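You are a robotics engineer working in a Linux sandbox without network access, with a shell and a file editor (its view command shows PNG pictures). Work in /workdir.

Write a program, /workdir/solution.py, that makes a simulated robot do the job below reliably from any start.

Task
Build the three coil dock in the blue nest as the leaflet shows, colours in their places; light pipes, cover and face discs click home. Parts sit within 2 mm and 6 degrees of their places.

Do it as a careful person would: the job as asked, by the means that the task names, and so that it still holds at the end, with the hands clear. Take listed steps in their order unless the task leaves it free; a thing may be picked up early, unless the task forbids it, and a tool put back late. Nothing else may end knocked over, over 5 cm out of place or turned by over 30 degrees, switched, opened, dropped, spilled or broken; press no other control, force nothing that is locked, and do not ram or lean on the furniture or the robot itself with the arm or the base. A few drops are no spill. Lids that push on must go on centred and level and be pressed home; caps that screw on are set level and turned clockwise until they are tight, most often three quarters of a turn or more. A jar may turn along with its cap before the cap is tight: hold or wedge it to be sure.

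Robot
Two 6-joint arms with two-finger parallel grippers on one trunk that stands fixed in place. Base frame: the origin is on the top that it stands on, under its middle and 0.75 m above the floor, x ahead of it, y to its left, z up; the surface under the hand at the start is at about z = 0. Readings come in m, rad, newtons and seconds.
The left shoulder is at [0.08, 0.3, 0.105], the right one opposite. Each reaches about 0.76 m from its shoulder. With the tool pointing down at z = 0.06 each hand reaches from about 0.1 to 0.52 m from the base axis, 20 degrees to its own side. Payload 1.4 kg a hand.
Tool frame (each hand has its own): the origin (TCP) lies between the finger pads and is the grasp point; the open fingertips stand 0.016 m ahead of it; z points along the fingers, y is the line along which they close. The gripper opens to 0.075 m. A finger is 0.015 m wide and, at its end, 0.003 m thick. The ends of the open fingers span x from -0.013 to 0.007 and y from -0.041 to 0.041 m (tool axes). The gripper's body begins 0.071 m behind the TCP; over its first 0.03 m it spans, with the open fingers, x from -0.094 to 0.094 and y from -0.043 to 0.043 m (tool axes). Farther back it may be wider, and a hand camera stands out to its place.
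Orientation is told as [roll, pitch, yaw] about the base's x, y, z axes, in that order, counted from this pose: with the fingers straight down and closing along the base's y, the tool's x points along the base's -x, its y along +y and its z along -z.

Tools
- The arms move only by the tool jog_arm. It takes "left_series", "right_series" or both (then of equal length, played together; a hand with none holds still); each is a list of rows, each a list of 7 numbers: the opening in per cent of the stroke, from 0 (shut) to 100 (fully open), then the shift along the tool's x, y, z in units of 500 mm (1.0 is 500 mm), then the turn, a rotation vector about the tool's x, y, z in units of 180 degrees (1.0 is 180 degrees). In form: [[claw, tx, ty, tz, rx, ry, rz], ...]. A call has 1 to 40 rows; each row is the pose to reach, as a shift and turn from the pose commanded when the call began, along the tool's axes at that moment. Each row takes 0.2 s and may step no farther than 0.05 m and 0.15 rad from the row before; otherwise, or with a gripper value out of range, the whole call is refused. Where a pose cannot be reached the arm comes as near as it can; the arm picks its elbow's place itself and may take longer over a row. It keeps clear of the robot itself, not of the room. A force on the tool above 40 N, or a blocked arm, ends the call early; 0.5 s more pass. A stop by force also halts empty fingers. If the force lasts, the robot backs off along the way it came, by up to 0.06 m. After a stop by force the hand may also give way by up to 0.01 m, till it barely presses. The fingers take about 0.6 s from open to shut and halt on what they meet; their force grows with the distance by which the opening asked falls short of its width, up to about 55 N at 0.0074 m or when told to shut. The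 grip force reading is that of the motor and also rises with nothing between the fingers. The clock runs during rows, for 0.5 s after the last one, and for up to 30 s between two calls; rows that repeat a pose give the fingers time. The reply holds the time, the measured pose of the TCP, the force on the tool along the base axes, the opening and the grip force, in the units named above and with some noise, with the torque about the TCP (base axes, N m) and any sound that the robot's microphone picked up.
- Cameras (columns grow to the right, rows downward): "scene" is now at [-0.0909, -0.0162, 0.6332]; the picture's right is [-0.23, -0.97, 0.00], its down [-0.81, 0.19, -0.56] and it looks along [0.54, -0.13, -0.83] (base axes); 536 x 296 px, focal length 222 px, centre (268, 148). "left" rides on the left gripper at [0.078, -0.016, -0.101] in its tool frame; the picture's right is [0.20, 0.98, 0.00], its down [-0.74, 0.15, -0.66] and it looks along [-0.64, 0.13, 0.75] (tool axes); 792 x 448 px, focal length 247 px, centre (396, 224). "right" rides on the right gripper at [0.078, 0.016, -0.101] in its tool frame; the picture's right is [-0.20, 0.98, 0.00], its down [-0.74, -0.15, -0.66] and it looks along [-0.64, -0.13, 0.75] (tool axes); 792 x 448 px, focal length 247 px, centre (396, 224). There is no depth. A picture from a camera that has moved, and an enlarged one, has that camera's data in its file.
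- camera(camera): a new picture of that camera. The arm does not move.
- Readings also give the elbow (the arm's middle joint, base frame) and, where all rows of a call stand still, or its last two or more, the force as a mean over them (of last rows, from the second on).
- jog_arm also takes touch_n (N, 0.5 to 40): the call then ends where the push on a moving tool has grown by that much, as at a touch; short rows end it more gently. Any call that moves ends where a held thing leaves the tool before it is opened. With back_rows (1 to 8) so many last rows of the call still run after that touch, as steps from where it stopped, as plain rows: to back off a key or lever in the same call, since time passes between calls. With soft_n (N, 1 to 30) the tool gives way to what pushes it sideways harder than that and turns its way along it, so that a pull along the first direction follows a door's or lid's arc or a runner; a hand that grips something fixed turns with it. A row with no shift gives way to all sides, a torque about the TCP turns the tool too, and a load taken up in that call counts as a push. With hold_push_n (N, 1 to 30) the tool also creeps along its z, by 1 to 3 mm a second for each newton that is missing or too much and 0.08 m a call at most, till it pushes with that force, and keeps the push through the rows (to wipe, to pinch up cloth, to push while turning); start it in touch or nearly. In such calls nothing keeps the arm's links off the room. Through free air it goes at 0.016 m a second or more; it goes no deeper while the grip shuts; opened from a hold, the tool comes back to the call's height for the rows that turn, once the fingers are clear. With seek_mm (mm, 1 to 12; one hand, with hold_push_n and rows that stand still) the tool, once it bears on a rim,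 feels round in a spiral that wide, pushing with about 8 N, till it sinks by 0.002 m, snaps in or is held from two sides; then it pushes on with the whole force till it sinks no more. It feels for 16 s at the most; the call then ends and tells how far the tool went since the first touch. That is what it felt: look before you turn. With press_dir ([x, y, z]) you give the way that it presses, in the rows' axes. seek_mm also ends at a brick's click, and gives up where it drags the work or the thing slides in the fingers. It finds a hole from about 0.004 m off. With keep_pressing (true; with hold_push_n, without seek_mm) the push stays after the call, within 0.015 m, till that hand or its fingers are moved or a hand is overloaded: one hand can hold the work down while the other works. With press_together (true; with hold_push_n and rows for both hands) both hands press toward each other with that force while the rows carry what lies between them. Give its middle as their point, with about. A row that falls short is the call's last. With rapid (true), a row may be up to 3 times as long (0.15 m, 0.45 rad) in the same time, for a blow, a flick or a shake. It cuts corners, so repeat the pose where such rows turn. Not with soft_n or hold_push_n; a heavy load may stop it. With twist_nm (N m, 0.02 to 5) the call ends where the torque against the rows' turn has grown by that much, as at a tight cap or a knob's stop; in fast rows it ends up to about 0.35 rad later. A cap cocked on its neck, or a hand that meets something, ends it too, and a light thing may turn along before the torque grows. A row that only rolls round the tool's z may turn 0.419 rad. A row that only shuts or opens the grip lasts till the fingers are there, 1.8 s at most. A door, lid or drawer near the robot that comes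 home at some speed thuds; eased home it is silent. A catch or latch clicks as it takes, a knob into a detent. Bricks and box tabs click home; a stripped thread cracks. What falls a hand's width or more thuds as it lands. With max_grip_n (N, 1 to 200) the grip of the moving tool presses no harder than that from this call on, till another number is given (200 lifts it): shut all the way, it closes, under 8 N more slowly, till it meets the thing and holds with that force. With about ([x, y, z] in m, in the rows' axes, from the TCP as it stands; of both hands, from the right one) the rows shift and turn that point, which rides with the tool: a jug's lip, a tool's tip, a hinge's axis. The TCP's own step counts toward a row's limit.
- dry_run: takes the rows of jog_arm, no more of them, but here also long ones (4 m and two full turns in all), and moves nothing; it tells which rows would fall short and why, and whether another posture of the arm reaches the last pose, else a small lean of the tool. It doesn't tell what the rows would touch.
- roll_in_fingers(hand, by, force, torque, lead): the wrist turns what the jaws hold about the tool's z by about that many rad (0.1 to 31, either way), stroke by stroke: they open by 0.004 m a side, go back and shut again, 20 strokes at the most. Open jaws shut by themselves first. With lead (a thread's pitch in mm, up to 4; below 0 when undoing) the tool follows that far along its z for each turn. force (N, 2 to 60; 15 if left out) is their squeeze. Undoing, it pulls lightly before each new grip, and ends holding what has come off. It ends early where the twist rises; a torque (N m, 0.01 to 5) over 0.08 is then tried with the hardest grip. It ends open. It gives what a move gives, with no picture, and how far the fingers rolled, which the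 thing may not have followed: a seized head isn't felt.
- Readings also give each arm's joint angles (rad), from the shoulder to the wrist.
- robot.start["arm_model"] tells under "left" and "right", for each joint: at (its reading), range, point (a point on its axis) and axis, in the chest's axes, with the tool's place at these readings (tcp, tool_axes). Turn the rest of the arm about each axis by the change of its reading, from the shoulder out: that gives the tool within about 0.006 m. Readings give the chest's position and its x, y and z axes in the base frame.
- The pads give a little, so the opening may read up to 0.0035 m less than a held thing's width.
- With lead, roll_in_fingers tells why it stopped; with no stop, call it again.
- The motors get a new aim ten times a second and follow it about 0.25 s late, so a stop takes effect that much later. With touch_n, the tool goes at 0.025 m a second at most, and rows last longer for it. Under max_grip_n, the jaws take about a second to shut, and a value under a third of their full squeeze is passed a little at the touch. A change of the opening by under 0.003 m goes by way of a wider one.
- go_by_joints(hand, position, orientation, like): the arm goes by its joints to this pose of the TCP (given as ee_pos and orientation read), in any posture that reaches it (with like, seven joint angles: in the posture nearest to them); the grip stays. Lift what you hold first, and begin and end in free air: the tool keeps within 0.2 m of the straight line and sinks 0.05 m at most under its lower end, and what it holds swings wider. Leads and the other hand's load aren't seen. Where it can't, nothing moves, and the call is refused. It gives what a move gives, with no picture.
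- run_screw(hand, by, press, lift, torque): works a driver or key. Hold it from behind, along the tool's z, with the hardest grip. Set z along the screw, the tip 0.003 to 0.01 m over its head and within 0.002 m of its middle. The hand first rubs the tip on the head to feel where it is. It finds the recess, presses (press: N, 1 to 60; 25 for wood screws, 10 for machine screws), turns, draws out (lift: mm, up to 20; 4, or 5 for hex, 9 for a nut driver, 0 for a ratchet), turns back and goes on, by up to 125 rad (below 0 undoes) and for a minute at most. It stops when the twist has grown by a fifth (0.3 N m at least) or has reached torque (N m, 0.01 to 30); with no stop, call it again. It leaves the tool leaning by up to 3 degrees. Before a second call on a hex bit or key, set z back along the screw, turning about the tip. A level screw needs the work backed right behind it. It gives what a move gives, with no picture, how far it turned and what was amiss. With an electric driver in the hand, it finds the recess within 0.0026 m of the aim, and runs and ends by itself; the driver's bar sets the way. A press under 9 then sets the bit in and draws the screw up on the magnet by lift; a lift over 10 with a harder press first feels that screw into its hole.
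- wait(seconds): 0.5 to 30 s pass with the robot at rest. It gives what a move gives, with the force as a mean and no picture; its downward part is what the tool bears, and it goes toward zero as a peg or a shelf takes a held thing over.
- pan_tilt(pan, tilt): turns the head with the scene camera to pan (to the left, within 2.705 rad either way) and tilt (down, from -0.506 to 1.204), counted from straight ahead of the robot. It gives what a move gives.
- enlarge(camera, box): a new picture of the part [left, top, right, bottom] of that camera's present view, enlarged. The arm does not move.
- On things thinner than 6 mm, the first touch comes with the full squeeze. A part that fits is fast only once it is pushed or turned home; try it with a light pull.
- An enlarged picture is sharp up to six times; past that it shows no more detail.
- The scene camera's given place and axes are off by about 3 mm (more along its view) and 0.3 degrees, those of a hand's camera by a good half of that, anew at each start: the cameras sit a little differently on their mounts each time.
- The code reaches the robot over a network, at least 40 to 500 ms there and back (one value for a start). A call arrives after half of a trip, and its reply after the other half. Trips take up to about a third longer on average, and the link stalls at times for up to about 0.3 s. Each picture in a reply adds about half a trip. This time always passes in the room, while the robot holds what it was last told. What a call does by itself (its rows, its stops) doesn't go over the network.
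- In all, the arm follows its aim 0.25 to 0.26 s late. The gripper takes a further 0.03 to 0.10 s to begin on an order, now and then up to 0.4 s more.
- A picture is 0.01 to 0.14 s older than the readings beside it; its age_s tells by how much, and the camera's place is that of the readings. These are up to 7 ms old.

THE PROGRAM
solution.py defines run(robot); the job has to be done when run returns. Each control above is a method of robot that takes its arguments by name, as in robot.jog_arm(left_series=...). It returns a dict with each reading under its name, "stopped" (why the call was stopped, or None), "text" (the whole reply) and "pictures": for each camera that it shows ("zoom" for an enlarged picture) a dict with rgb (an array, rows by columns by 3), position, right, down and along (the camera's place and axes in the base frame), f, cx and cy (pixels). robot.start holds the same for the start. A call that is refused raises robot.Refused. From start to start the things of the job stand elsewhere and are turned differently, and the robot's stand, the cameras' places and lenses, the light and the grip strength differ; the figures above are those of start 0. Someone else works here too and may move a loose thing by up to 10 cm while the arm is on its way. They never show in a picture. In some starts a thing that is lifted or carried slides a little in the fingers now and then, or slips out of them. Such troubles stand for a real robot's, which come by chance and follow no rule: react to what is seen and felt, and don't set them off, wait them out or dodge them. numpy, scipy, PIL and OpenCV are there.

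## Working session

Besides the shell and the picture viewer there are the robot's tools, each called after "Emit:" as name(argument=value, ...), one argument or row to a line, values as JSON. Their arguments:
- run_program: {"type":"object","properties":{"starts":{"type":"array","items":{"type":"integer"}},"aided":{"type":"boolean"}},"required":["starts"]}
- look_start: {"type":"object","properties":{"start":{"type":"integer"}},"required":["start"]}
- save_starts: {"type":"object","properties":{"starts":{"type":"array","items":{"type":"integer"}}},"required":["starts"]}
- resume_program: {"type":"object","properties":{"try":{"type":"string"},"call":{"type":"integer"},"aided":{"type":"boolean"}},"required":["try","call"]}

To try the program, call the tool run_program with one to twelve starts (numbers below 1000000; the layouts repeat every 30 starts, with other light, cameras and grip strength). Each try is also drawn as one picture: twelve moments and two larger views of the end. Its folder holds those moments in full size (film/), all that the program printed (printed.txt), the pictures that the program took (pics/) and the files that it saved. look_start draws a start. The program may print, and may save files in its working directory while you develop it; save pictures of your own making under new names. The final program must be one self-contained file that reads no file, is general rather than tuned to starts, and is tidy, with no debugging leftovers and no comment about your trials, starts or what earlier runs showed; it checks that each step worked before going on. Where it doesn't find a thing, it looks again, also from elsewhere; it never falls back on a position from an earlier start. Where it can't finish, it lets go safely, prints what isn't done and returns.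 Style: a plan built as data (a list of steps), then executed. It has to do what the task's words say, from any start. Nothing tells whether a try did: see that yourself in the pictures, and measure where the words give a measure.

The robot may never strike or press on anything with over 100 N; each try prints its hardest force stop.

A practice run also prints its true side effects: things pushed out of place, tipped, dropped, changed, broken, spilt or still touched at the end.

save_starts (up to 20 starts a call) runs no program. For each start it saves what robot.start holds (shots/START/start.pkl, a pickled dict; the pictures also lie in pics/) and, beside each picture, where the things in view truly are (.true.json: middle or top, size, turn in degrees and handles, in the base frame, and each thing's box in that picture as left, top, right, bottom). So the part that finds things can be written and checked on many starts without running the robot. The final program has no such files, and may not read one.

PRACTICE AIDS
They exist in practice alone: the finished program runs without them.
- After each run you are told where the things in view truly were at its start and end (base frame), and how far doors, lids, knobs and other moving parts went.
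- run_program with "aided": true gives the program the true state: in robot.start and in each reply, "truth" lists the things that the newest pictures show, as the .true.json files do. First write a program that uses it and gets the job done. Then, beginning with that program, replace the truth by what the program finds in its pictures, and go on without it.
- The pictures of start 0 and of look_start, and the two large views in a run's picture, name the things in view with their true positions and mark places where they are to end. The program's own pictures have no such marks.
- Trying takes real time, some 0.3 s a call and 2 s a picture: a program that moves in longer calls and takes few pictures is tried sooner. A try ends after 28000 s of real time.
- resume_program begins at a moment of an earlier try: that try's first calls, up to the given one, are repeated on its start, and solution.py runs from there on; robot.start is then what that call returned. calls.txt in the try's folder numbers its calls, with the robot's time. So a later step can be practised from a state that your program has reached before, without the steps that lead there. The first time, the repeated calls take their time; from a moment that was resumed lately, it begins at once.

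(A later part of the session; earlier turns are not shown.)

View /workdir/view/a.png

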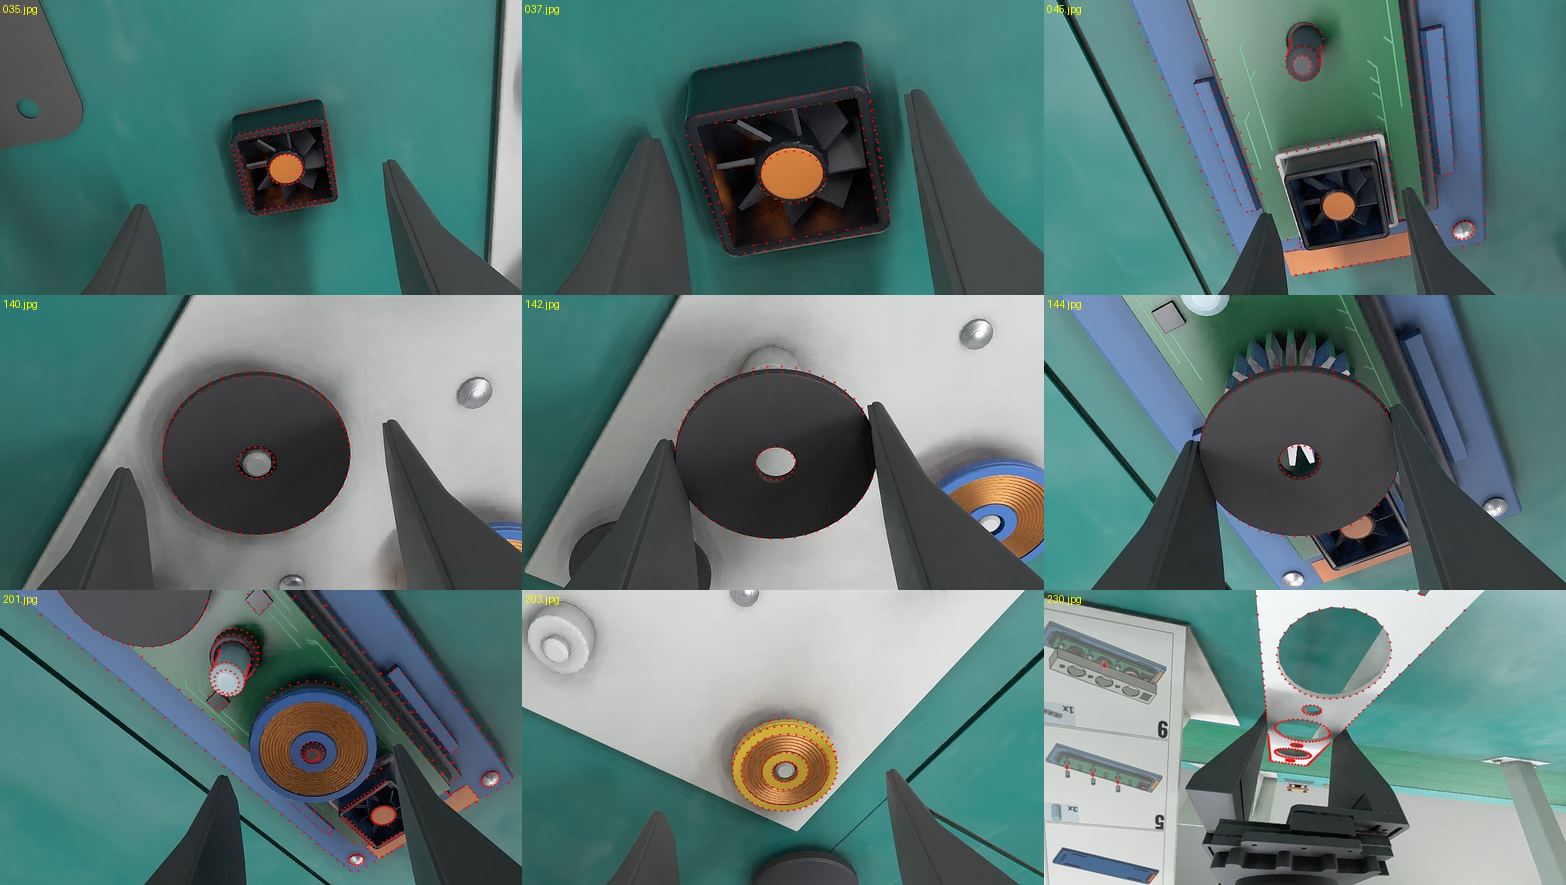

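```bash
cd /workdir && ls && wc -l src/*.py hooks/*.py && cat build.sh
```

```text
__pycache__
build.sh
dev.py
exp
hooks
ov.py
pics
runs
shots
solution.py
src
start0
tile.py
view
  102 src/00_head.py
  128 src/10_shape.py
  179 src/20_fit.py
  157 src/25_parts.py
   69 src/27_plan.py
   59 src/30_arm.py
   65 src/40_belief.py
  222 src/50_robot.py
  232 src/60_room.py
  206 src/80_work.py
   40 hooks/aided.py
   61 hooks/log.py
 1520 total
#!/bin/bash
# build.sh [hook ...]  -> solution.py
cd /workdir; cat src/*.py > solution.py; for h in "$@"; do cat hooks/$h.py >> solution.py; done; python -m py_compile solution.py && wc -l solution.py
```

```bash
cd /workdir && cat src/00_head.py src/10_shape.py src/20_fit.py
```

```text
"""Builds the three coil dock in the blue nest, in the order of its leaflet.

The head camera maps the bench. Every grasp and every placing is then aimed with the hand's own
camera, by fitting the known outline of the part, and of what it goes on, to enlarged pictures.
Lengths are in metres, except in the drawings of the parts, which are in millimetres.
"""
import itertools
from collections import namedtuple
from dataclasses import dataclass

import cv2
import numpy as np
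from scipy import ndimage
from scipy.spatial import ConvexHull
from scipy.spatial.transform import Rotation

MM = 1e-3
DEG = np.pi / 180
UP = np.array([0.0, 0.0, 1.0])


class Trouble(Exception):
    """A step did not work out as it should."""


# ---------------------------------------------------------------- poses

def turn(vector):
    return cv2.Rodrigues(np.asarray(vector, float))[0]


def turn_x(angle):
    return turn([angle, 0, 0])


def turn_y(angle):
    return turn([0, angle, 0])


def turn_z(angle):
    return turn([0, 0, angle])


def turn_vector(rotation):
    return Rotation.from_matrix(rotation).as_rotvec()


def pose(rotation=None, position=(0, 0, 0)):
    out = np.eye(4)
    out[:3, 3] = position
    if rotation is not None:
        out[:3, :3] = rotation
    return out


def inverse(a):
    return pose(a[:3, :3].T, -a[:3, :3].T @ a[:3, 3])


def apply(a, points):
    return np.asarray(points) @ a[:3, :3].T + a[:3, 3]


def moved(a, step):
    """Pose a after a turn step[:3] and a shift step[3:], both in its own axes."""
    return a @ pose(turn(step[:3]), step[3:])


def step_between(a, b):
    d = inverse(a) @ b
    return np.r_[turn_vector(d[:3, :3]), d[:3, 3]]


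def shifted(a, shift):
    return pose(a[:3, :3], a[:3, 3] + shift)


def level(x, y, z=0.0, yaw=0.0):
    return pose(turn_z(yaw), (x, y, z))


def yaw_of(a):
    return np.arctan2(a[1, 0], a[0, 0])


def angle_between(u, v):
    return np.arctan2(np.linalg.norm(np.cross(u, v)), np.dot(u, v))


def wrapped(angle, period=2 * np.pi):
    return (angle + period / 2) % period - period / 2


def skew(v):
    return np.array([[0, -v[2], v[1]], [v[2], 0, -v[0]], [-v[1], v[0], 0]])


def carry_steps(a):
    """Matrix that takes a small step of frame X to the same motion as a step of frame X @ a."""
    back = a[:3, :3].T
    return np.block([[back, np.zeros((3, 3))], [-back @ skew(a[:3, 3]), back]])


# ---------------------------------------------------------------- outlines of things

BRIGHT = np.array([0.58, 0.58, 0.58])
DARK = -BRIGHT
PALE = np.array([1.0, -0.25, 0.1])
ORANGE = np.array([0.95, 0.15, -0.3])
BLUE = np.array([0.0, -0.55, 0.85])
GREEN = np.array([-0.3, 0.85, -0.5])
ANY = np.zeros(3)


class Shape:
    """Edges of a thing, and the solids that can hide edges. Drawn in millimetres.

    An edge's tint is the colour by which its inner side differs from its outer side.
    """

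    def __init__(self):
        self.edges, self.shafts, self.hulls, self.drums = [], [], [], []
        self.bounds = np.zeros((0, 3))

    def _enclose(self, corners):
        corners = np.vstack([self.bounds, corners])
        self.bounds = np.array([corners.min(0), corners.max(0)])

    def _edge(self, points, tangents, inward, tint):
        parts = np.broadcast_arrays(points * MM, tangents, inward, tint)
        self.edges.append(np.hstack(parts))

    def line(self, a, b, inward, tint=ANY, pitch=3.0):
        a, b = np.array(a, float), np.array(b, float)
        length = np.linalg.norm(b - a)
        count = max(2, int(length / pitch))
        share = (np.arange(count)[:, None] + 0.5) / count
        self._edge(a + share * (b - a), (b - a) / length, np.array(inward, float), tint)

    def frame(self, x0, x1, y0, y1, z, tint=ANY, pitch=3.0, corner=0.5):
        self.line((x0 + corner, y0, z), (x1 - corner, y0, z), (0, 1, 0), tint, pitch)
        self.line((x0 + corner, y1, z), (x1 - corner, y1, z), (0, -1, 0), tint, pitch)
        self.line((x0, y0 + corner, z), (x0, y1 - corner, z), (1, 0, 0), tint, pitch)
        self.line((x1, y0 + corner, z), (x1, y1 - corner, z), (-1, 0, 0), tint, pitch)

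    def ring(self, x, y, z, radius, tint=ANY, count=24):
        angle = np.arange(count) * 2 * np.pi / count
        out = np.c_[np.cos(angle), np.sin(angle), np.zeros(count)]
        self._edge((x, y, z) + radius * out, np.cross(UP, out), -out, tint)

    def box(self, x0, x1, y0, y1, z0, z1):
        normals = np.vstack([-np.eye(3), np.eye(3)])
        self.hulls.append(np.c_[normals, np.array([x0, y0, z0, -x1, -y1, -z1]) * MM])
        self._enclose(np.array([(x0, y0, z0), (x1, y1, z1)]) * MM)

    def hull(self, corners):
        self.hulls.append(ConvexHull(np.array(corners) * MM).equations)
        self._enclose(np.array(corners) * MM)

    def drum(self, x, y, radius, z0, z1):
        self.drums.append(np.array([x, y, radius, z0, z1]) * MM)
        self._enclose(np.array([(x - radius, y - radius, z0), (x + radius, y + radius, z1)]) * MM)

    def shaft(self, x, y, radius, z0, z1, tint=ANY, count=8):
        """An upright cylinder whose flanks are seen as edges."""
        self.shafts.append((np.array([x, y, radius, z0, z1]) * MM, tint, count))
        self.drum(x, y, radius, z0, z1)

    def add(self, other, x=0.0, z=0.0, edges=True):
        """Takes in another shape, set down at x and z (millimetres)."""
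        shift = np.array([x, 0, z]) * MM
        round_shift = shift[[0, 1, 1, 2, 2]]
        self.hulls += [np.c_[h[:, :3], h[:, 3] - h[:, :3] @ shift] for h in other.hulls]
        self.drums += [drum + round_shift for drum in other.drums]
        self._enclose(other.bounds + shift)
        if edges:
            self.edges += [edge + np.r_[shift, np.zeros(9)] for edge in other.edges]
            self.shafts += [(s + round_shift, tint, n) for s, tint, n in other.shafts]
        return self

    def corners(self, grow=0.0):
        return np.array(list(itertools.product(*(self.bounds + [[-grow], [grow]]).T)))

    def span(self):
        return np.ptp(np.vstack(self.edges)[:, :3], axis=0).max()

    def distances(self, points):
        """How far the points lie outside the solids, at least."""
        gaps = [(points @ planes[:, :3].T + planes[:, 3]).max(1) for planes in self.hulls]
        for x, y, radius, z0, z1 in self.drums:
            aside = np.hypot(points[:, 0] - x, points[:, 1] - y) - radius
            gaps.append(np.maximum(aside, np.maximum(z0 - points[:, 2], points[:, 2] - z1)))
        return np.min(gaps, axis=0)

    def samples(self, eye):
        """Rows of point, tangent, inward and tint, for the edges that show from the eye."""
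        rows = list(self.edges)
        for (x, y, radius, z0, z1), tint, count in self.shafts:
            toward = eye[:2] - (x, y)
            if np.linalg.norm(toward) > 1.5 * radius:
                spread = np.arccos(radius / np.linalg.norm(toward))
                heights = z0 + (z1 - z0) * (np.arange(count)[:, None] + 0.5) / count
                for angle in np.arctan2(toward[1], toward[0]) + np.array([-spread, spread]):
                    out = np.array([np.cos(angle), np.sin(angle), 0])
                    points = (x, y, 0) + radius * out + heights * UP
                    rows.append(np.hstack(np.broadcast_arrays(points, UP, -out, tint)))
        rows = np.vstack(rows)
        return rows[~self.hides(rows[:, :3], eye)]

    def hides(self, points, eye, grow=-0.2 * MM):
        """Which points have one of the solids between them and the eye."""
        ray = eye - points
        ray[np.abs(ray) < 1e-9] = 1e-9
        hidden = np.zeros(len(points), bool)
        for planes in self.hulls:
            rate = ray @ planes[:, :3].T
            crossing = (grow - planes[:, 3] - points @ planes[:, :3].T) / rate
            enter = np.where(rate < 0, crossing, 0).max(1, initial=0)
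            hidden |= enter < np.where(rate > 0, crossing, 1).min(1, initial=1)
        flat = (ray[:, :2] ** 2).sum(1)
        for x, y, radius, z0, z1 in self.drums:
            offset = points[:, :2] - (x, y)
            middle = -(offset * ray[:, :2]).sum(1) / flat
            square = middle ** 2 - ((offset ** 2).sum(1) - (radius + grow) ** 2) / flat
            half = np.sqrt(np.maximum(square, 0))
            a, b = (z0 - grow - points[:, 2]) / ray[:, 2], (z1 + grow - points[:, 2]) / ray[:, 2]
            enter = np.maximum(np.maximum(middle - half, np.minimum(a, b)), 0)
            hidden |= enter < np.minimum(np.minimum(middle + half, np.maximum(a, b)), 1)
        return hidden


# ---------------------------------------------------------------- fitting outlines to pictures

class Picture:
    def __init__(self, data):
        self.rgb = np.asarray(data["rgb"])
        self.image = self.rgb.astype(np.float32)
        self.blurred = {0: self.image}
        self.f, self.centre = data["f"], np.array([data["cx"], data["cy"]])
        self.size = np.array(self.rgb.shape[1::-1])
        axes = np.c_[data["right"], data["down"], data["along"]]
        self.pose = pose(Rotation.from_matrix(axes).as_matrix(), data["position"])

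    def project(self, points):
        """Pixels of points given in the camera's frame."""
        return self.centre + self.f * points[..., :2] / np.maximum(points[..., 2:], 1e-3)

    def inside(self, pixels, margin=3):
        return ((pixels >= margin) & (pixels <= self.size - margin)).all(-1)

    def colours(self, pixels, blur=0.0):
        blur = round(3 * blur) / 3
        if blur not in self.blurred:
            self.blurred[blur] = cv2.GaussianBlur(self.image, (0, 0), blur)
        grid = (pixels - 0.5).astype(np.float32)
        return cv2.remap(self.blurred[blur], grid[..., 0], grid[..., 1], cv2.INTER_LINEAR,
                         borderMode=cv2.BORDER_REPLICATE)

    def slopes(self, blur, shrink):
        """Colour gradients down and across a shrunk and blurred copy, evened out for brightness."""
        small = cv2.resize(self.image, None, fx=1 / shrink, fy=1 / shrink, interpolation=cv2.INTER_AREA)
        smooth = cv2.GaussianBlur(small, (0, 0), blur / shrink)
        gain = 100 * max(1.0, 0.8 * blur) / shrink / (60 + smooth.mean(2, keepdims=True))
        return [slope * gain for slope in np.gradient(smooth, axis=(0, 1))]


Fit = namedtuple("Fit", "pose step information support count")


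class Fitter:
    """Finds a shape's pose in the camera's frame from pictures taken from one place.

    Blinds are (shape, pose) pairs of other things that may stand in front of it.
    """

    def __init__(self, pictures, shape, blinds=()):
        self.pictures = sorted(pictures, key=lambda picture: -picture.f)
        self.shape, self.blinds = shape, blinds

    def seen(self, where):
        """Per picture, the visible edge samples that no sharper picture shows."""
        rows = self.shape.samples(inverse(where)[:3, 3])
        points = apply(where, rows[:, :3])
        free = points[:, 2] > 0.03
        for shape, place in self.blinds:
            back = inverse(place)
            free &= ~shape.hides(apply(back, points), back[:3, 3], grow=0.7 * MM)
        for picture in self.pictures:
            mine = free & picture.inside(picture.project(points), 5)
            free &= ~mine
            if mine.any():
                yield picture, rows[mine]

    @staticmethod
    def outline(picture, rows, where):
        """Pixels, inward normals, and how far along these the pixels move per step of the pose."""
        points = apply(where, rows[:, :3])
        pixels = picture.project(points)
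        along = picture.project(apply(where, rows[:, :3] + 1e-4 * rows[:, 3:6])) - pixels
        inward = picture.project(apply(where, rows[:, :3] + 1e-4 * rows[:, 6:9])) - pixels
        normals = along[:, ::-1] * (-1, 1) / (np.linalg.norm(along, axis=1, keepdims=True) + 1e-12)
        normals *= np.where((normals * inward).sum(1, keepdims=True) < 0, -1, 1)
        depth = points[:, 2:]
        pull = np.c_[normals, -(normals * points[:, :2] / depth).sum(1)] * picture.f / depth
        pull = pull @ where[:3, :3]
        return pixels, normals, np.c_[np.cross(rows[:, :3], pull), pull]

    @staticmethod
    def strengths(picture, rows, pixels, normals, offsets, blur):
        """How much like the expected edge the picture is at the offsets along each normal."""
        tangents = normals[:, ::-1] * (-1, 1)
        lines = pixels[:, None] + offsets[None, :, None] * normals[:, None]
        spread = max(1.5, 1.5 * blur)
        grid = np.concatenate([lines + k * spread * tangents[:, None] for k in (-1, 0, 1)], 1)
        profile = picture.colours(grid, blur).reshape(len(rows), 3, len(offsets), 3).mean(1)
        rise = np.gradient(profile, offsets, axis=1) * max(1.0, 0.8 * blur)
        rise *= 100 / (60 + profile.mean(2, keepdims=True))
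        return Fitter.likeness(rise, rows[:, None, 9:12]) * picture.inside(lines, 1)

    @staticmethod
    def likeness(rise, tint):
        along = np.maximum(np.einsum("...c,...c", rise, tint), 0)
        return np.where(tint.any(-1), along, 0.7 * np.sqrt(np.einsum("...c,...c", rise, rise)))

    def scores(self, where, steps, grain):
        """How well each of many trial steps away from a pose fits, judged at a grain (metres)."""
        score = np.zeros(len(steps))
        turns = where[:3, :3] @ Rotation.from_rotvec(steps[:, :3]).as_matrix()
        shifts = apply(where, steps[:, 3:])
        for picture, rows in self.seen(where):
            rows = rows[::1 + len(rows) // 160]
            _, normals, _ = self.outline(picture, rows, where)
            blur = max(0.8, 0.6 * grain * picture.f / np.linalg.norm(where[:3, 3]))
            shrink = max(1, int(blur / 1.5))
            slope_v, slope_u = picture.slopes(blur, shrink)
            pixels = picture.project(rows[:, :3] @ turns.transpose(0, 2, 1) + shifts[:, None])
            last = np.array(slope_u.shape[1::-1]) - 1
            u, v = np.moveaxis(np.clip(pixels / shrink, 0, last).astype(int), -1, 0)
            rise = slope_u[v, u] * normals[:, :1] + slope_v[v, u] * normals[:, 1:]
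            strength = self.likeness(rise, rows[:, 9:12])
            score += np.where(picture.inside(pixels, 0), strength / (strength + 5), 0.3).sum(1)
        return score

    def doubt(self, where, spread):
        """How far the outline may lie from where it is expected, in metres."""
        squares = [np.einsum("ni,ij,nj->n", pull, spread, pull) / picture.f ** 2
                   for picture, rows in self.seen(where)
                   for pull in [self.outline(picture, rows, where)[2]]]
        return np.sqrt(np.hstack(squares).mean()) * np.linalg.norm(where[:3, 3]) if squares else 0.0

    def locate(self, guess, spread):
        """The best fit within the spread: trial poses are drawn, and the best ones followed up."""
        doubt, size = self.doubt(guess, spread), self.shape.span()
        draws = np.random.default_rng(0).standard_normal((3000, 6)) @ np.linalg.cholesky(spread).T
        starts, fine = [guess], max(0.7 * MM, 0.01 * size)
        if doubt > 0.7 * fine:
            grain = np.clip(doubt / 3, fine, 0.12 * size)
            order = np.argsort(-self.scores(guess, 1.3 * draws, grain))
            starts = [self.narrow(moved(guess, 1.3 * draws[k]), draws[:500] / doubt, grain, fine)
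                      for k in order[:4]]
        fits = [self.refine(guess, spread, 1.2 * fine, start) for start in starts]
        return max(fits, key=lambda fit: fit.support * np.sqrt(fit.count) * np.exp(
            -0.004 * fit.step @ np.linalg.solve(spread, fit.step)))

    def narrow(self, where, draws, grain, fine):
        """Climbs to the best fit near a pose, at an ever finer grain."""
        for width in np.geomspace(grain, fine, 2 + int(grain > 2 * fine)):
            steps = 1.2 * width * draws
            where = moved(where, steps[np.argsort(-self.scores(where, steps, width))[:4]].mean(0))
        return where

    def matches(self, where, reach):
        """Per picture: samples, their pull on the pose, offsets to the edges and trust in these."""
        for picture, rows in self.seen(where):
            pixels, normals, pull = self.outline(picture, rows, where)
            sigma = max(0.9, reach * picture.f / np.linalg.norm(where[:3, 3]))
            offsets = np.linspace(-1, 1, 25) * (2.5 * sigma + 2)
            strength = self.strengths(picture, rows, pixels, normals, offsets, 0.3 * sigma)
            before, here, after = strength[:, :-2], strength[:, 1:-1], strength[:, 2:]
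            peak = (here > before) & (here >= after)
            bend = np.minimum(before - 2 * here + after, -1e-6)
            places = offsets[1:-1] + peak * 0.5 * (before - after) / bend * (offsets[1] - offsets[0])
            odds = peak * here ** 2 / (here ** 2 + 25) * np.sqrt(here / 10 + 0.2)
            odds = odds * np.exp(-0.5 * (places / sigma) ** 2)
            total = odds.sum(1)
            miss = (odds * places).sum(1) / (total + 1e-9)
            yield picture, rows, pull, miss, total / (total + 0.1), sigma

    def refine(self, guess, spread, reach=1.5 * MM, start=None):
        """Draws the outline onto the edges. Spread is the guess's covariance, in its own axes."""
        prior = np.linalg.inv(spread)
        where = guess if start is None else start
        information, support, count = np.zeros((6, 6)), 0.0, 0
        for width in np.r_[np.geomspace(reach, 0.2 * MM, 7), 0.2 * MM, 0.2 * MM]:
            information, drive, found, count = np.zeros((6, 6)), np.zeros(6), 0.0, 0
            for picture, rows, pull, miss, trust, sigma in self.matches(where, width):
                weight = trust / (sigma + 0.5) ** 2
                information += (pull * weight[:, None]).T @ pull
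                drive += pull.T @ (weight * miss)
                found, count = found + trust.sum(), count + len(rows)
            share = min(1.0, 120 / max(count, 1))
            information, support = information * share, found / max(count, 1)
            drive = drive * share - prior @ step_between(guess, where)
            where = moved(where, np.linalg.solve(information + prior, drive))
        return Fit(where, step_between(guess, where), information, support, count)


def spread_of(tilt, yaw, across, height):
    return np.diag(np.square([tilt, tilt, yaw, across, across, height]))
```

```bash
cd /workdir && cat src/25_parts.py src/27_plan.py src/30_arm.py src/40_belief.py
```

```text
# ---------------------------------------------------------------- drawings of the parts

POSTS, SOCKETS, FAN_PLACE = (-72, 2, 76), (-35, 39, 113), -114
NEST_TOP = 10.0


def nest_shape():
    s, top = Shape(), NEST_TOP
    s.frame(-155, 155, -45, 45, top, BLUE, pitch=5)
    s.frame(-155, 155, -45, 45, 0, pitch=10)
    s.box(-155, 155, -45, 45, 0, top)
    s.frame(-154, -142.8, -28, 28, top + 1, ORANGE)
    for a in (-1, 1):
        ridges = [(*sorted((a * 136.9, a * 141.3)), -20, 20)]
        for b in (-1, 1):
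            s.ring(a * 147, b * 37, top + 1, 3.8, PALE, 16)
            ridges.append((*sorted((a * 78, a * 122)), *sorted((b * 30.9, b * 35.3))))
        for ridge in ridges:
            s.frame(*ridge, top + 4, pitch=5)
            s.box(*ridge, top, top + 4)
    return s


def floor_shape():
    s = Shape()
    s.frame(-135, 135, -29, 29, 3, DARK, pitch=5)
    s.frame(-135, 135, -29, 29, 0, DARK, pitch=10)
    s.box(-135, 135, -29, 29, 0, 3)
    s.frame(-130.1, 130.1, -24.5, 24.5, 7.5, pitch=8)
    s.box(-130.1, 130.1, -24.5, 24.5, 3, 7.5)
    s.frame(-129.3, -106.2, -22, 22, 11.5, ORANGE)
    s.box(-129.3, -106.2, -22, 22, 3, 11.5)
    for x in (-100, *SOCKETS):
        s.frame(x - 1.8, x + 1.8, -19.7, 19.7, 11.5, pitch=4)
        s.box(x - 1.8, x + 1.8, -19.7, 19.7, 3, 11.5)
    for x in POSTS:
        s.ring(x, 0, 11.5, 7.8)
        s.drum(x, 0, 7.8, 3, 11.5)
        s.shaft(x, 0, 3.9, 11.5, 30.3)
        s.ring(x, 0, 30.3, 3.9, count=16)
        s.ring(x, 0, 32, 2.2, count=12)
    return s


def board_shape():
    s = Shape()
    s.frame(-130, 130, -24.5, 24.5, 1.6, GREEN, pitch=5)
    s.box(-130, 130, -24.5, 24.5, 0, 1.6)
    for x in POSTS:
        s.ring(x, 0, 1.6, 4.5, -GREEN, 16)
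    for x in SOCKETS:
        s.ring(x, 0, 6.9, 7.2)
        s.ring(x, 0, 6.9, 5.5, count=16)
        s.ring(x, 0, 1.6, 7.2, -GREEN)
        s.drum(x, 0, 7.2, 1.6, 6.9)
        for a in (-1, 1):
            s.frame(x + a * 6.5 - 3, x + a * 6.5 + 3, -a * 17 - 3, -a * 17 + 3, 2.9, -GREEN, 2)
    for half, tint in ((15.8, PALE), (13.5, -PALE)):
        s.frame(FAN_PLACE - half, FAN_PLACE + half, -half, half, 6.5, tint, corner=2)
    s.box(FAN_PLACE - 15.8, FAN_PLACE + 15.8, -15.8, 15.8, 1.6, 6.5)
    return s


def fan_shape():
    s = Shape()
    s.frame(-13, 13, -13, 13, 12.8, DARK, 1.5, 2)
    s.frame(-13, 13, -13, 13, 0, DARK, 1.5, 2)
    s.frame(-11.5, 11.5, -11.5, 11.5, 13, ANY, 2, 2)
    s.box(-13, 13, -13, 13, 0, 12.8)
    s.ring(0, 0, 13, 4.7, ORANGE)
    return s


def pipe_shape():
    s = Shape()
    s.shaft(0, 0, 5, 1.2, 22.3, PALE, 14)
    s.ring(0, 0, 1.2, 5, PALE)
    s.ring(0, 0, 22.3, 5)
    s.ring(0, 0, 24, 3.5, count=16)
    return s


def sink_shape():
    s = Shape()
    s.ring(0, 0, 10, 4.35, DARK)
    s.drum(0, 0, 11, 0, 10)
    for k in range(20):
        spin = turn_z(k * np.pi / 10)
        for a in (-1, 1):
            s.line(spin @ (12, a * 1.1, 10), spin @ (17, a * 0.7, 10), spin @ (0, -a, 0), BRIGHT, 1.6)
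        s.line(spin @ (17, -0.4, 10), spin @ (17, 0.4, 10), spin @ (-1, 0, 0), BRIGHT)
    return s


def ferrite_shape():
    s = Shape()
    s.ring(0, 0, 2.4, 21.9, DARK, 48)
    s.ring(0, 0, 0, 21.9, DARK, 48)
    s.ring(0, 0, 2.4, 4.35, count=20)
    s.drum(0, 0, 21.9, 0, 2.4)
    return s


def coil_shape(radius):
    s = Shape()
    for ring, count in ((radius, 48), (radius - 3, 36), (8, 24), (4.35, 20)):
        s.ring(0, 0, 4, ring, count=count)
    s.ring(0, 0, 0, radius, count=36)
    s.drum(0, 0, radius, 0, 4)
    return s


def cover_shape():
    s = Shape()
    s.frame(-135, 135, -29, 29, 33, BRIGHT, pitch=5)
    s.frame(-135, 135, -29, 29, 0, BRIGHT, pitch=5)
    s.box(-135, 135, -29, 29, 0, 33)
    for x in POSTS:
        s.ring(x, 0, 33, 22.7, DARK, 40)
    for x in SOCKETS:
        s.ring(x, 0, 33, 6, DARK, 16)
    for y in range(-15, 16, 5):
        s.frame(-126, -102, y - 1.1, y + 1.1, 33, DARK, pitch=6)
    return s


def face_shape():
    s = Shape()
    s.ring(0, 0, 11, 26, count=60)
    s.ring(0, 0, 6, 26, count=60)
    s.drum(0, 0, 26, 6, 11)
    return s


def finger_outline(half):
    """The edges of both fingers as their own camera sees them, half open by so many millimetres."""
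    s = Shape()
    for a in (-1, 1):
        s.line((-7, a * half, 11.7), (-12.1, a * half, 6.9), (0, 0, -1), DARK, 1.2)
        s.line((-13.6, a * half, 5.4), (-36.2, a * half, -27), (1, 0, 0), DARK, 2)
        s.line((6, a * (half + 3), 11), (6, a * (half + 7.4), -13.4), (0, -a, 0), DARK, 1.5)
        s.line((6, a * (half + 7.4), -13.4), (6, a * (half + 21.8), -48), (0, -a, 0), DARK, 2)
    return s


def finger_solids(half):
    s = Shape()
    s.box(-94, 12, -60, 60, -100, -66)
    for a in (-1, 1):
        tip = [(7, 14, 3.2), (-6, 14, 3.2), (-13, 7, 4)]
        waist = [(7, -13.4, 7.6), (-27, -13.4, 7.6)]
        root = [(8, -66, 29), (-64, -66, 29)]
        for corners in (tip + waist, waist + root):
            s.hull([(x, a * (half + y), z) for x, z, thick in corners for y in (0, thick)])
    return s


# ---------------------------------------------------------------- the parts and the plan

@dataclass(frozen=True)
class Grip:
    """Where the fingers take a part (millimetres), and by what steps they may turn round it."""
    width: float
    tips: float
    top: float
    x: float = 0.0
    period: float = 0.0
    cost: float = 0.0


@dataclass(frozen=True, eq=False)
class Kind:
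    """A sort of part. Period is the turn that maps it onto itself, zero for round parts.

    Its guides begin at the height entry above its place; it is let go at the height drop.
    """
    name: str
    shape: Shape
    size: tuple
    period: float = 0.0
    grips: tuple = ()
    entry: float = 0.0
    clicks: bool = False
    squeeze: float = 20.0
    drop: float = 0.0


def coil(colour, radius):
    return Kind(colour + " coil", coil_shape(radius), (radius, radius, 4), entry=6.5, drop=2,
                grips=(Grip(2 * radius, -1.5, 4), Grip(2 * radius, 0.7, 4, cost=3)))


def face(colour):
    return Kind(colour + " face disc", face_shape(), (26, 26, 11), entry=6, clicks=True,
                grips=(Grip(52, 6.3, 11),))


WHOLE = 2 * np.pi
NEST = Kind("nest", nest_shape(), (155, 45, 14), WHOLE)
FLOOR = Kind("floor", floor_shape(), (135, 29, 32), WHOLE, (Grip(7.8, 16, 30, x=2),), 4, squeeze=40)
BOARD = Kind("board", board_shape(), (130, 24.5, 7), WHOLE, (Grip(49, -5, 1.6, period=np.pi),), 20.5)
FAN = Kind("fan", fan_shape(), (13, 13, 13), WHOLE / 4, (Grip(26, 6.5, 13, period=WHOLE / 4),), 5)
PIPE = Kind("light pipe", pipe_shape(), (5, 5, 24), 0, (Grip(10, 10, 22),), 5.3, True, 35)
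SINK = Kind("heat sink", sink_shape(), (17, 17, 10), 0, (Grip(34, 3, 10),), 19)
FERRITE = Kind("ferrite", ferrite_shape(), (22, 22, 2.4), 0,
               (Grip(44, -4, 2.4), Grip(44, 0.3, 2.4, cost=3)), 9)
COVER = Kind("cover", cover_shape(), (135, 29, 33), WHOLE, (Grip(58, 16, 33, period=np.pi),), 11,
             True, 35)
COILS = coil("blue", 21.4), coil("yellow", 18), coil("red", 14.35)
FACES = face("black"), face("grey"), face("pink")

# A step puts a part x along the dock from its middle, and z above the nest's plate (millimetres).
Step = namedtuple("Step", "kind x z")
PLAN = [
    Step(FLOOR, 0, 0),
    Step(BOARD, 0, 11.5),
    Step(FAN, FAN_PLACE, 13.1),
    *(Step(PIPE, x, 13.1) for x in SOCKETS),
    *(Step(SINK, x, 13.1) for x in POSTS),
    *(Step(FERRITE, x, 23.1) for x in POSTS),
    *(Step(kind, x, 25.5) for kind, x in zip(COILS, POSTS)),
    Step(COVER, 0, 3),
    *(Step(kind, x, 30) for kind, x in zip(FACES, POSTS)),
]

# ---------------------------------------------------------------- the arms' kinematics

HANDS = ("left", "right")
SIDE = {"left": 1, "right": -1}
TOOL_DOWN = np.diag([-1.0, 1.0, -1.0])
UPPER_ARM, FOREARM, FOREARM_BEND, WRIST = 0.264, 0.2522, 0.2402, 0.074
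WRIST_TO_TOOL = np.array([0.044, 0.0, 0.1664])
JOINT_LOW = np.array([-2.583, -1.535, 0.035, -1.535, 0.035, -2.059])
JOINT_HIGH = np.array([3.019, 2.059, 3.054, 1.535, 3.106, 2.059])


def column(hand):
    return np.array([0.06, 0.3 * SIDE[hand], 0.105])


def linkage(hand, q):
    """The tool's pose, and each joint's axis and a point on it."""
    side = SIDE[hand]
    forearm = FOREARM * np.array([-np.sin(FOREARM_BEND), 0, np.cos(FOREARM_BEND)])
    chain = [(column(hand), (0, 0, -side), q[0]), ((0.02, 0, 0), (0, 1, 0), q[1]),
             ((0, 0, UPPER_ARM), (0, 1, 0), q[2]), (forearm, (0, 1, 0), q[3] - np.pi),
             ((0, 0, -WRIST), (side, 0, 0), q[4] - np.pi / 2), ((0, 0, 0), (0, 0, side), q[5])]
    frame, axes, points = np.eye(4), [], []
    for offset, axis, angle in chain:
        frame = frame @ pose(turn(angle * np.array(axis, float)), offset)
        axes.append(frame[:3, :3] @ axis)
        points.append(frame[:3, 3])
    return frame @ pose(TOOL_DOWN) @ pose(None, WRIST_TO_TOOL), np.array(axes), np.array(points)


def forward(hand, q):
    return linkage(hand, q)[0]


def joints_for(hand, tool):
    """Joint angles for a tool pose, elbow up; None if the arm is too short."""
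    side, rotation = SIDE[hand], tool[:3, :3]
    wrist = tool[:3, 3] - rotation @ WRIST_TO_TOOL - column(hand)
    bearing = np.arctan2(wrist[1], wrist[0])
    local = turn_z(-bearing) @ rotation
    swing, pitch = np.arcsin(local[1, 2]), np.arctan2(-local[0, 2], -local[2, 2])
    roll = yaw_of((turn_y(pitch) @ turn_x(swing) @ TOOL_DOWN).T @ local)
    out = np.hypot(wrist[0], wrist[1]) - 0.02 + WRIST * np.sin(pitch)
    rise = wrist[2] + WRIST * np.cos(pitch)
    cosine = (out ** 2 + rise ** 2 - UPPER_ARM ** 2 - FOREARM ** 2) / (2 * UPPER_ARM * FOREARM)
    if abs(cosine) > 1:
        return None
    bend = np.arccos(cosine)
    shoulder = np.arctan2(out, rise) - np.arctan2(FOREARM * np.sin(bend), UPPER_ARM + FOREARM * cosine)
    elbow = bend + FOREARM_BEND
    return np.array([-side * bearing, shoulder, elbow, pitch + np.pi - shoulder - elbow,
                     np.pi / 2 + side * swing, -side * roll])


def read_pose(reply, hand):
    rotation = Rotation.from_euler("xyz", reply[hand + "_orientation"]).as_matrix()
    return pose(rotation @ TOOL_DOWN, reply[hand + "_ee_pos"])



# ---------------------------------------------------------------- what is known, and how well

class Belief:
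    """A Kalman filter over the errors of the arms, of the head and of the things' poses.

    Terms are (item, matrix) pairs: the sum of each item's error times its matrix.
    """

    def __init__(self):
        self.slots, self.spread = {}, np.zeros((0, 0))

    def matrix(self, terms, rows=6):
        out = np.zeros((rows, len(self.spread)))
        for item, matrix in terms:
            out[:, self.slots[item]] += matrix
        return out

    def spread_of(self, terms):
        matrix = self.matrix(terms)
        return matrix @ self.spread @ matrix.T

    def renew(self, item, spread, terms=()):
        """From now on the item's error is the terms, and a fresh error of that spread."""
        if item not in self.slots:
            self.slots[item] = slice(len(self.spread), len(self.spread) + len(spread))
            self.spread = np.pad(self.spread, (0, len(spread)))
        slot, matrix = self.slots[item], self.matrix(terms, len(spread))
        shared = matrix @ self.spread
        self.spread[slot], self.spread[:, slot] = shared, shared.T
        self.spread[slot, slot] = shared @ matrix.T + spread

    def loosen(self, item, spread):
        self.renew(item, spread, [(item, np.eye(len(spread)))])

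    def learn(self, terms, spread, fit):
        """Takes in a fit of what the terms stand for, made with that spread as its prior."""
        gain = np.linalg.solve(spread, self.matrix(terms) @ self.spread).T
        left = np.linalg.inv(np.linalg.inv(spread) + fit.information)
        self.spread -= gain @ (spread - left) @ gain.T
        self.spread = (self.spread + self.spread.T) / 2
        step = gain @ fit.step
        for item, slot in self.slots.items():
            item.correct(step[slot])


class Thing:
    """Something on the bench. While an arm holds it, its pose is in that tool's frame."""

    def __init__(self, kind, where):
        self.kind, self.shape, self.pose, self.holder = kind, kind.shape, where, None

    @property
    def place(self):
        return self.holder.tool @ self.pose if self.holder else self.pose

    def correct(self, step):
        self.pose = moved(self.pose, step)


def twin(where, near, period):
    """The pose that looks like where, given the period, and is turned most like near."""
    off = yaw_of(inverse(where) @ near)
    return where @ level(0, 0, 0, off - wrapped(off, period) if period else off)
```

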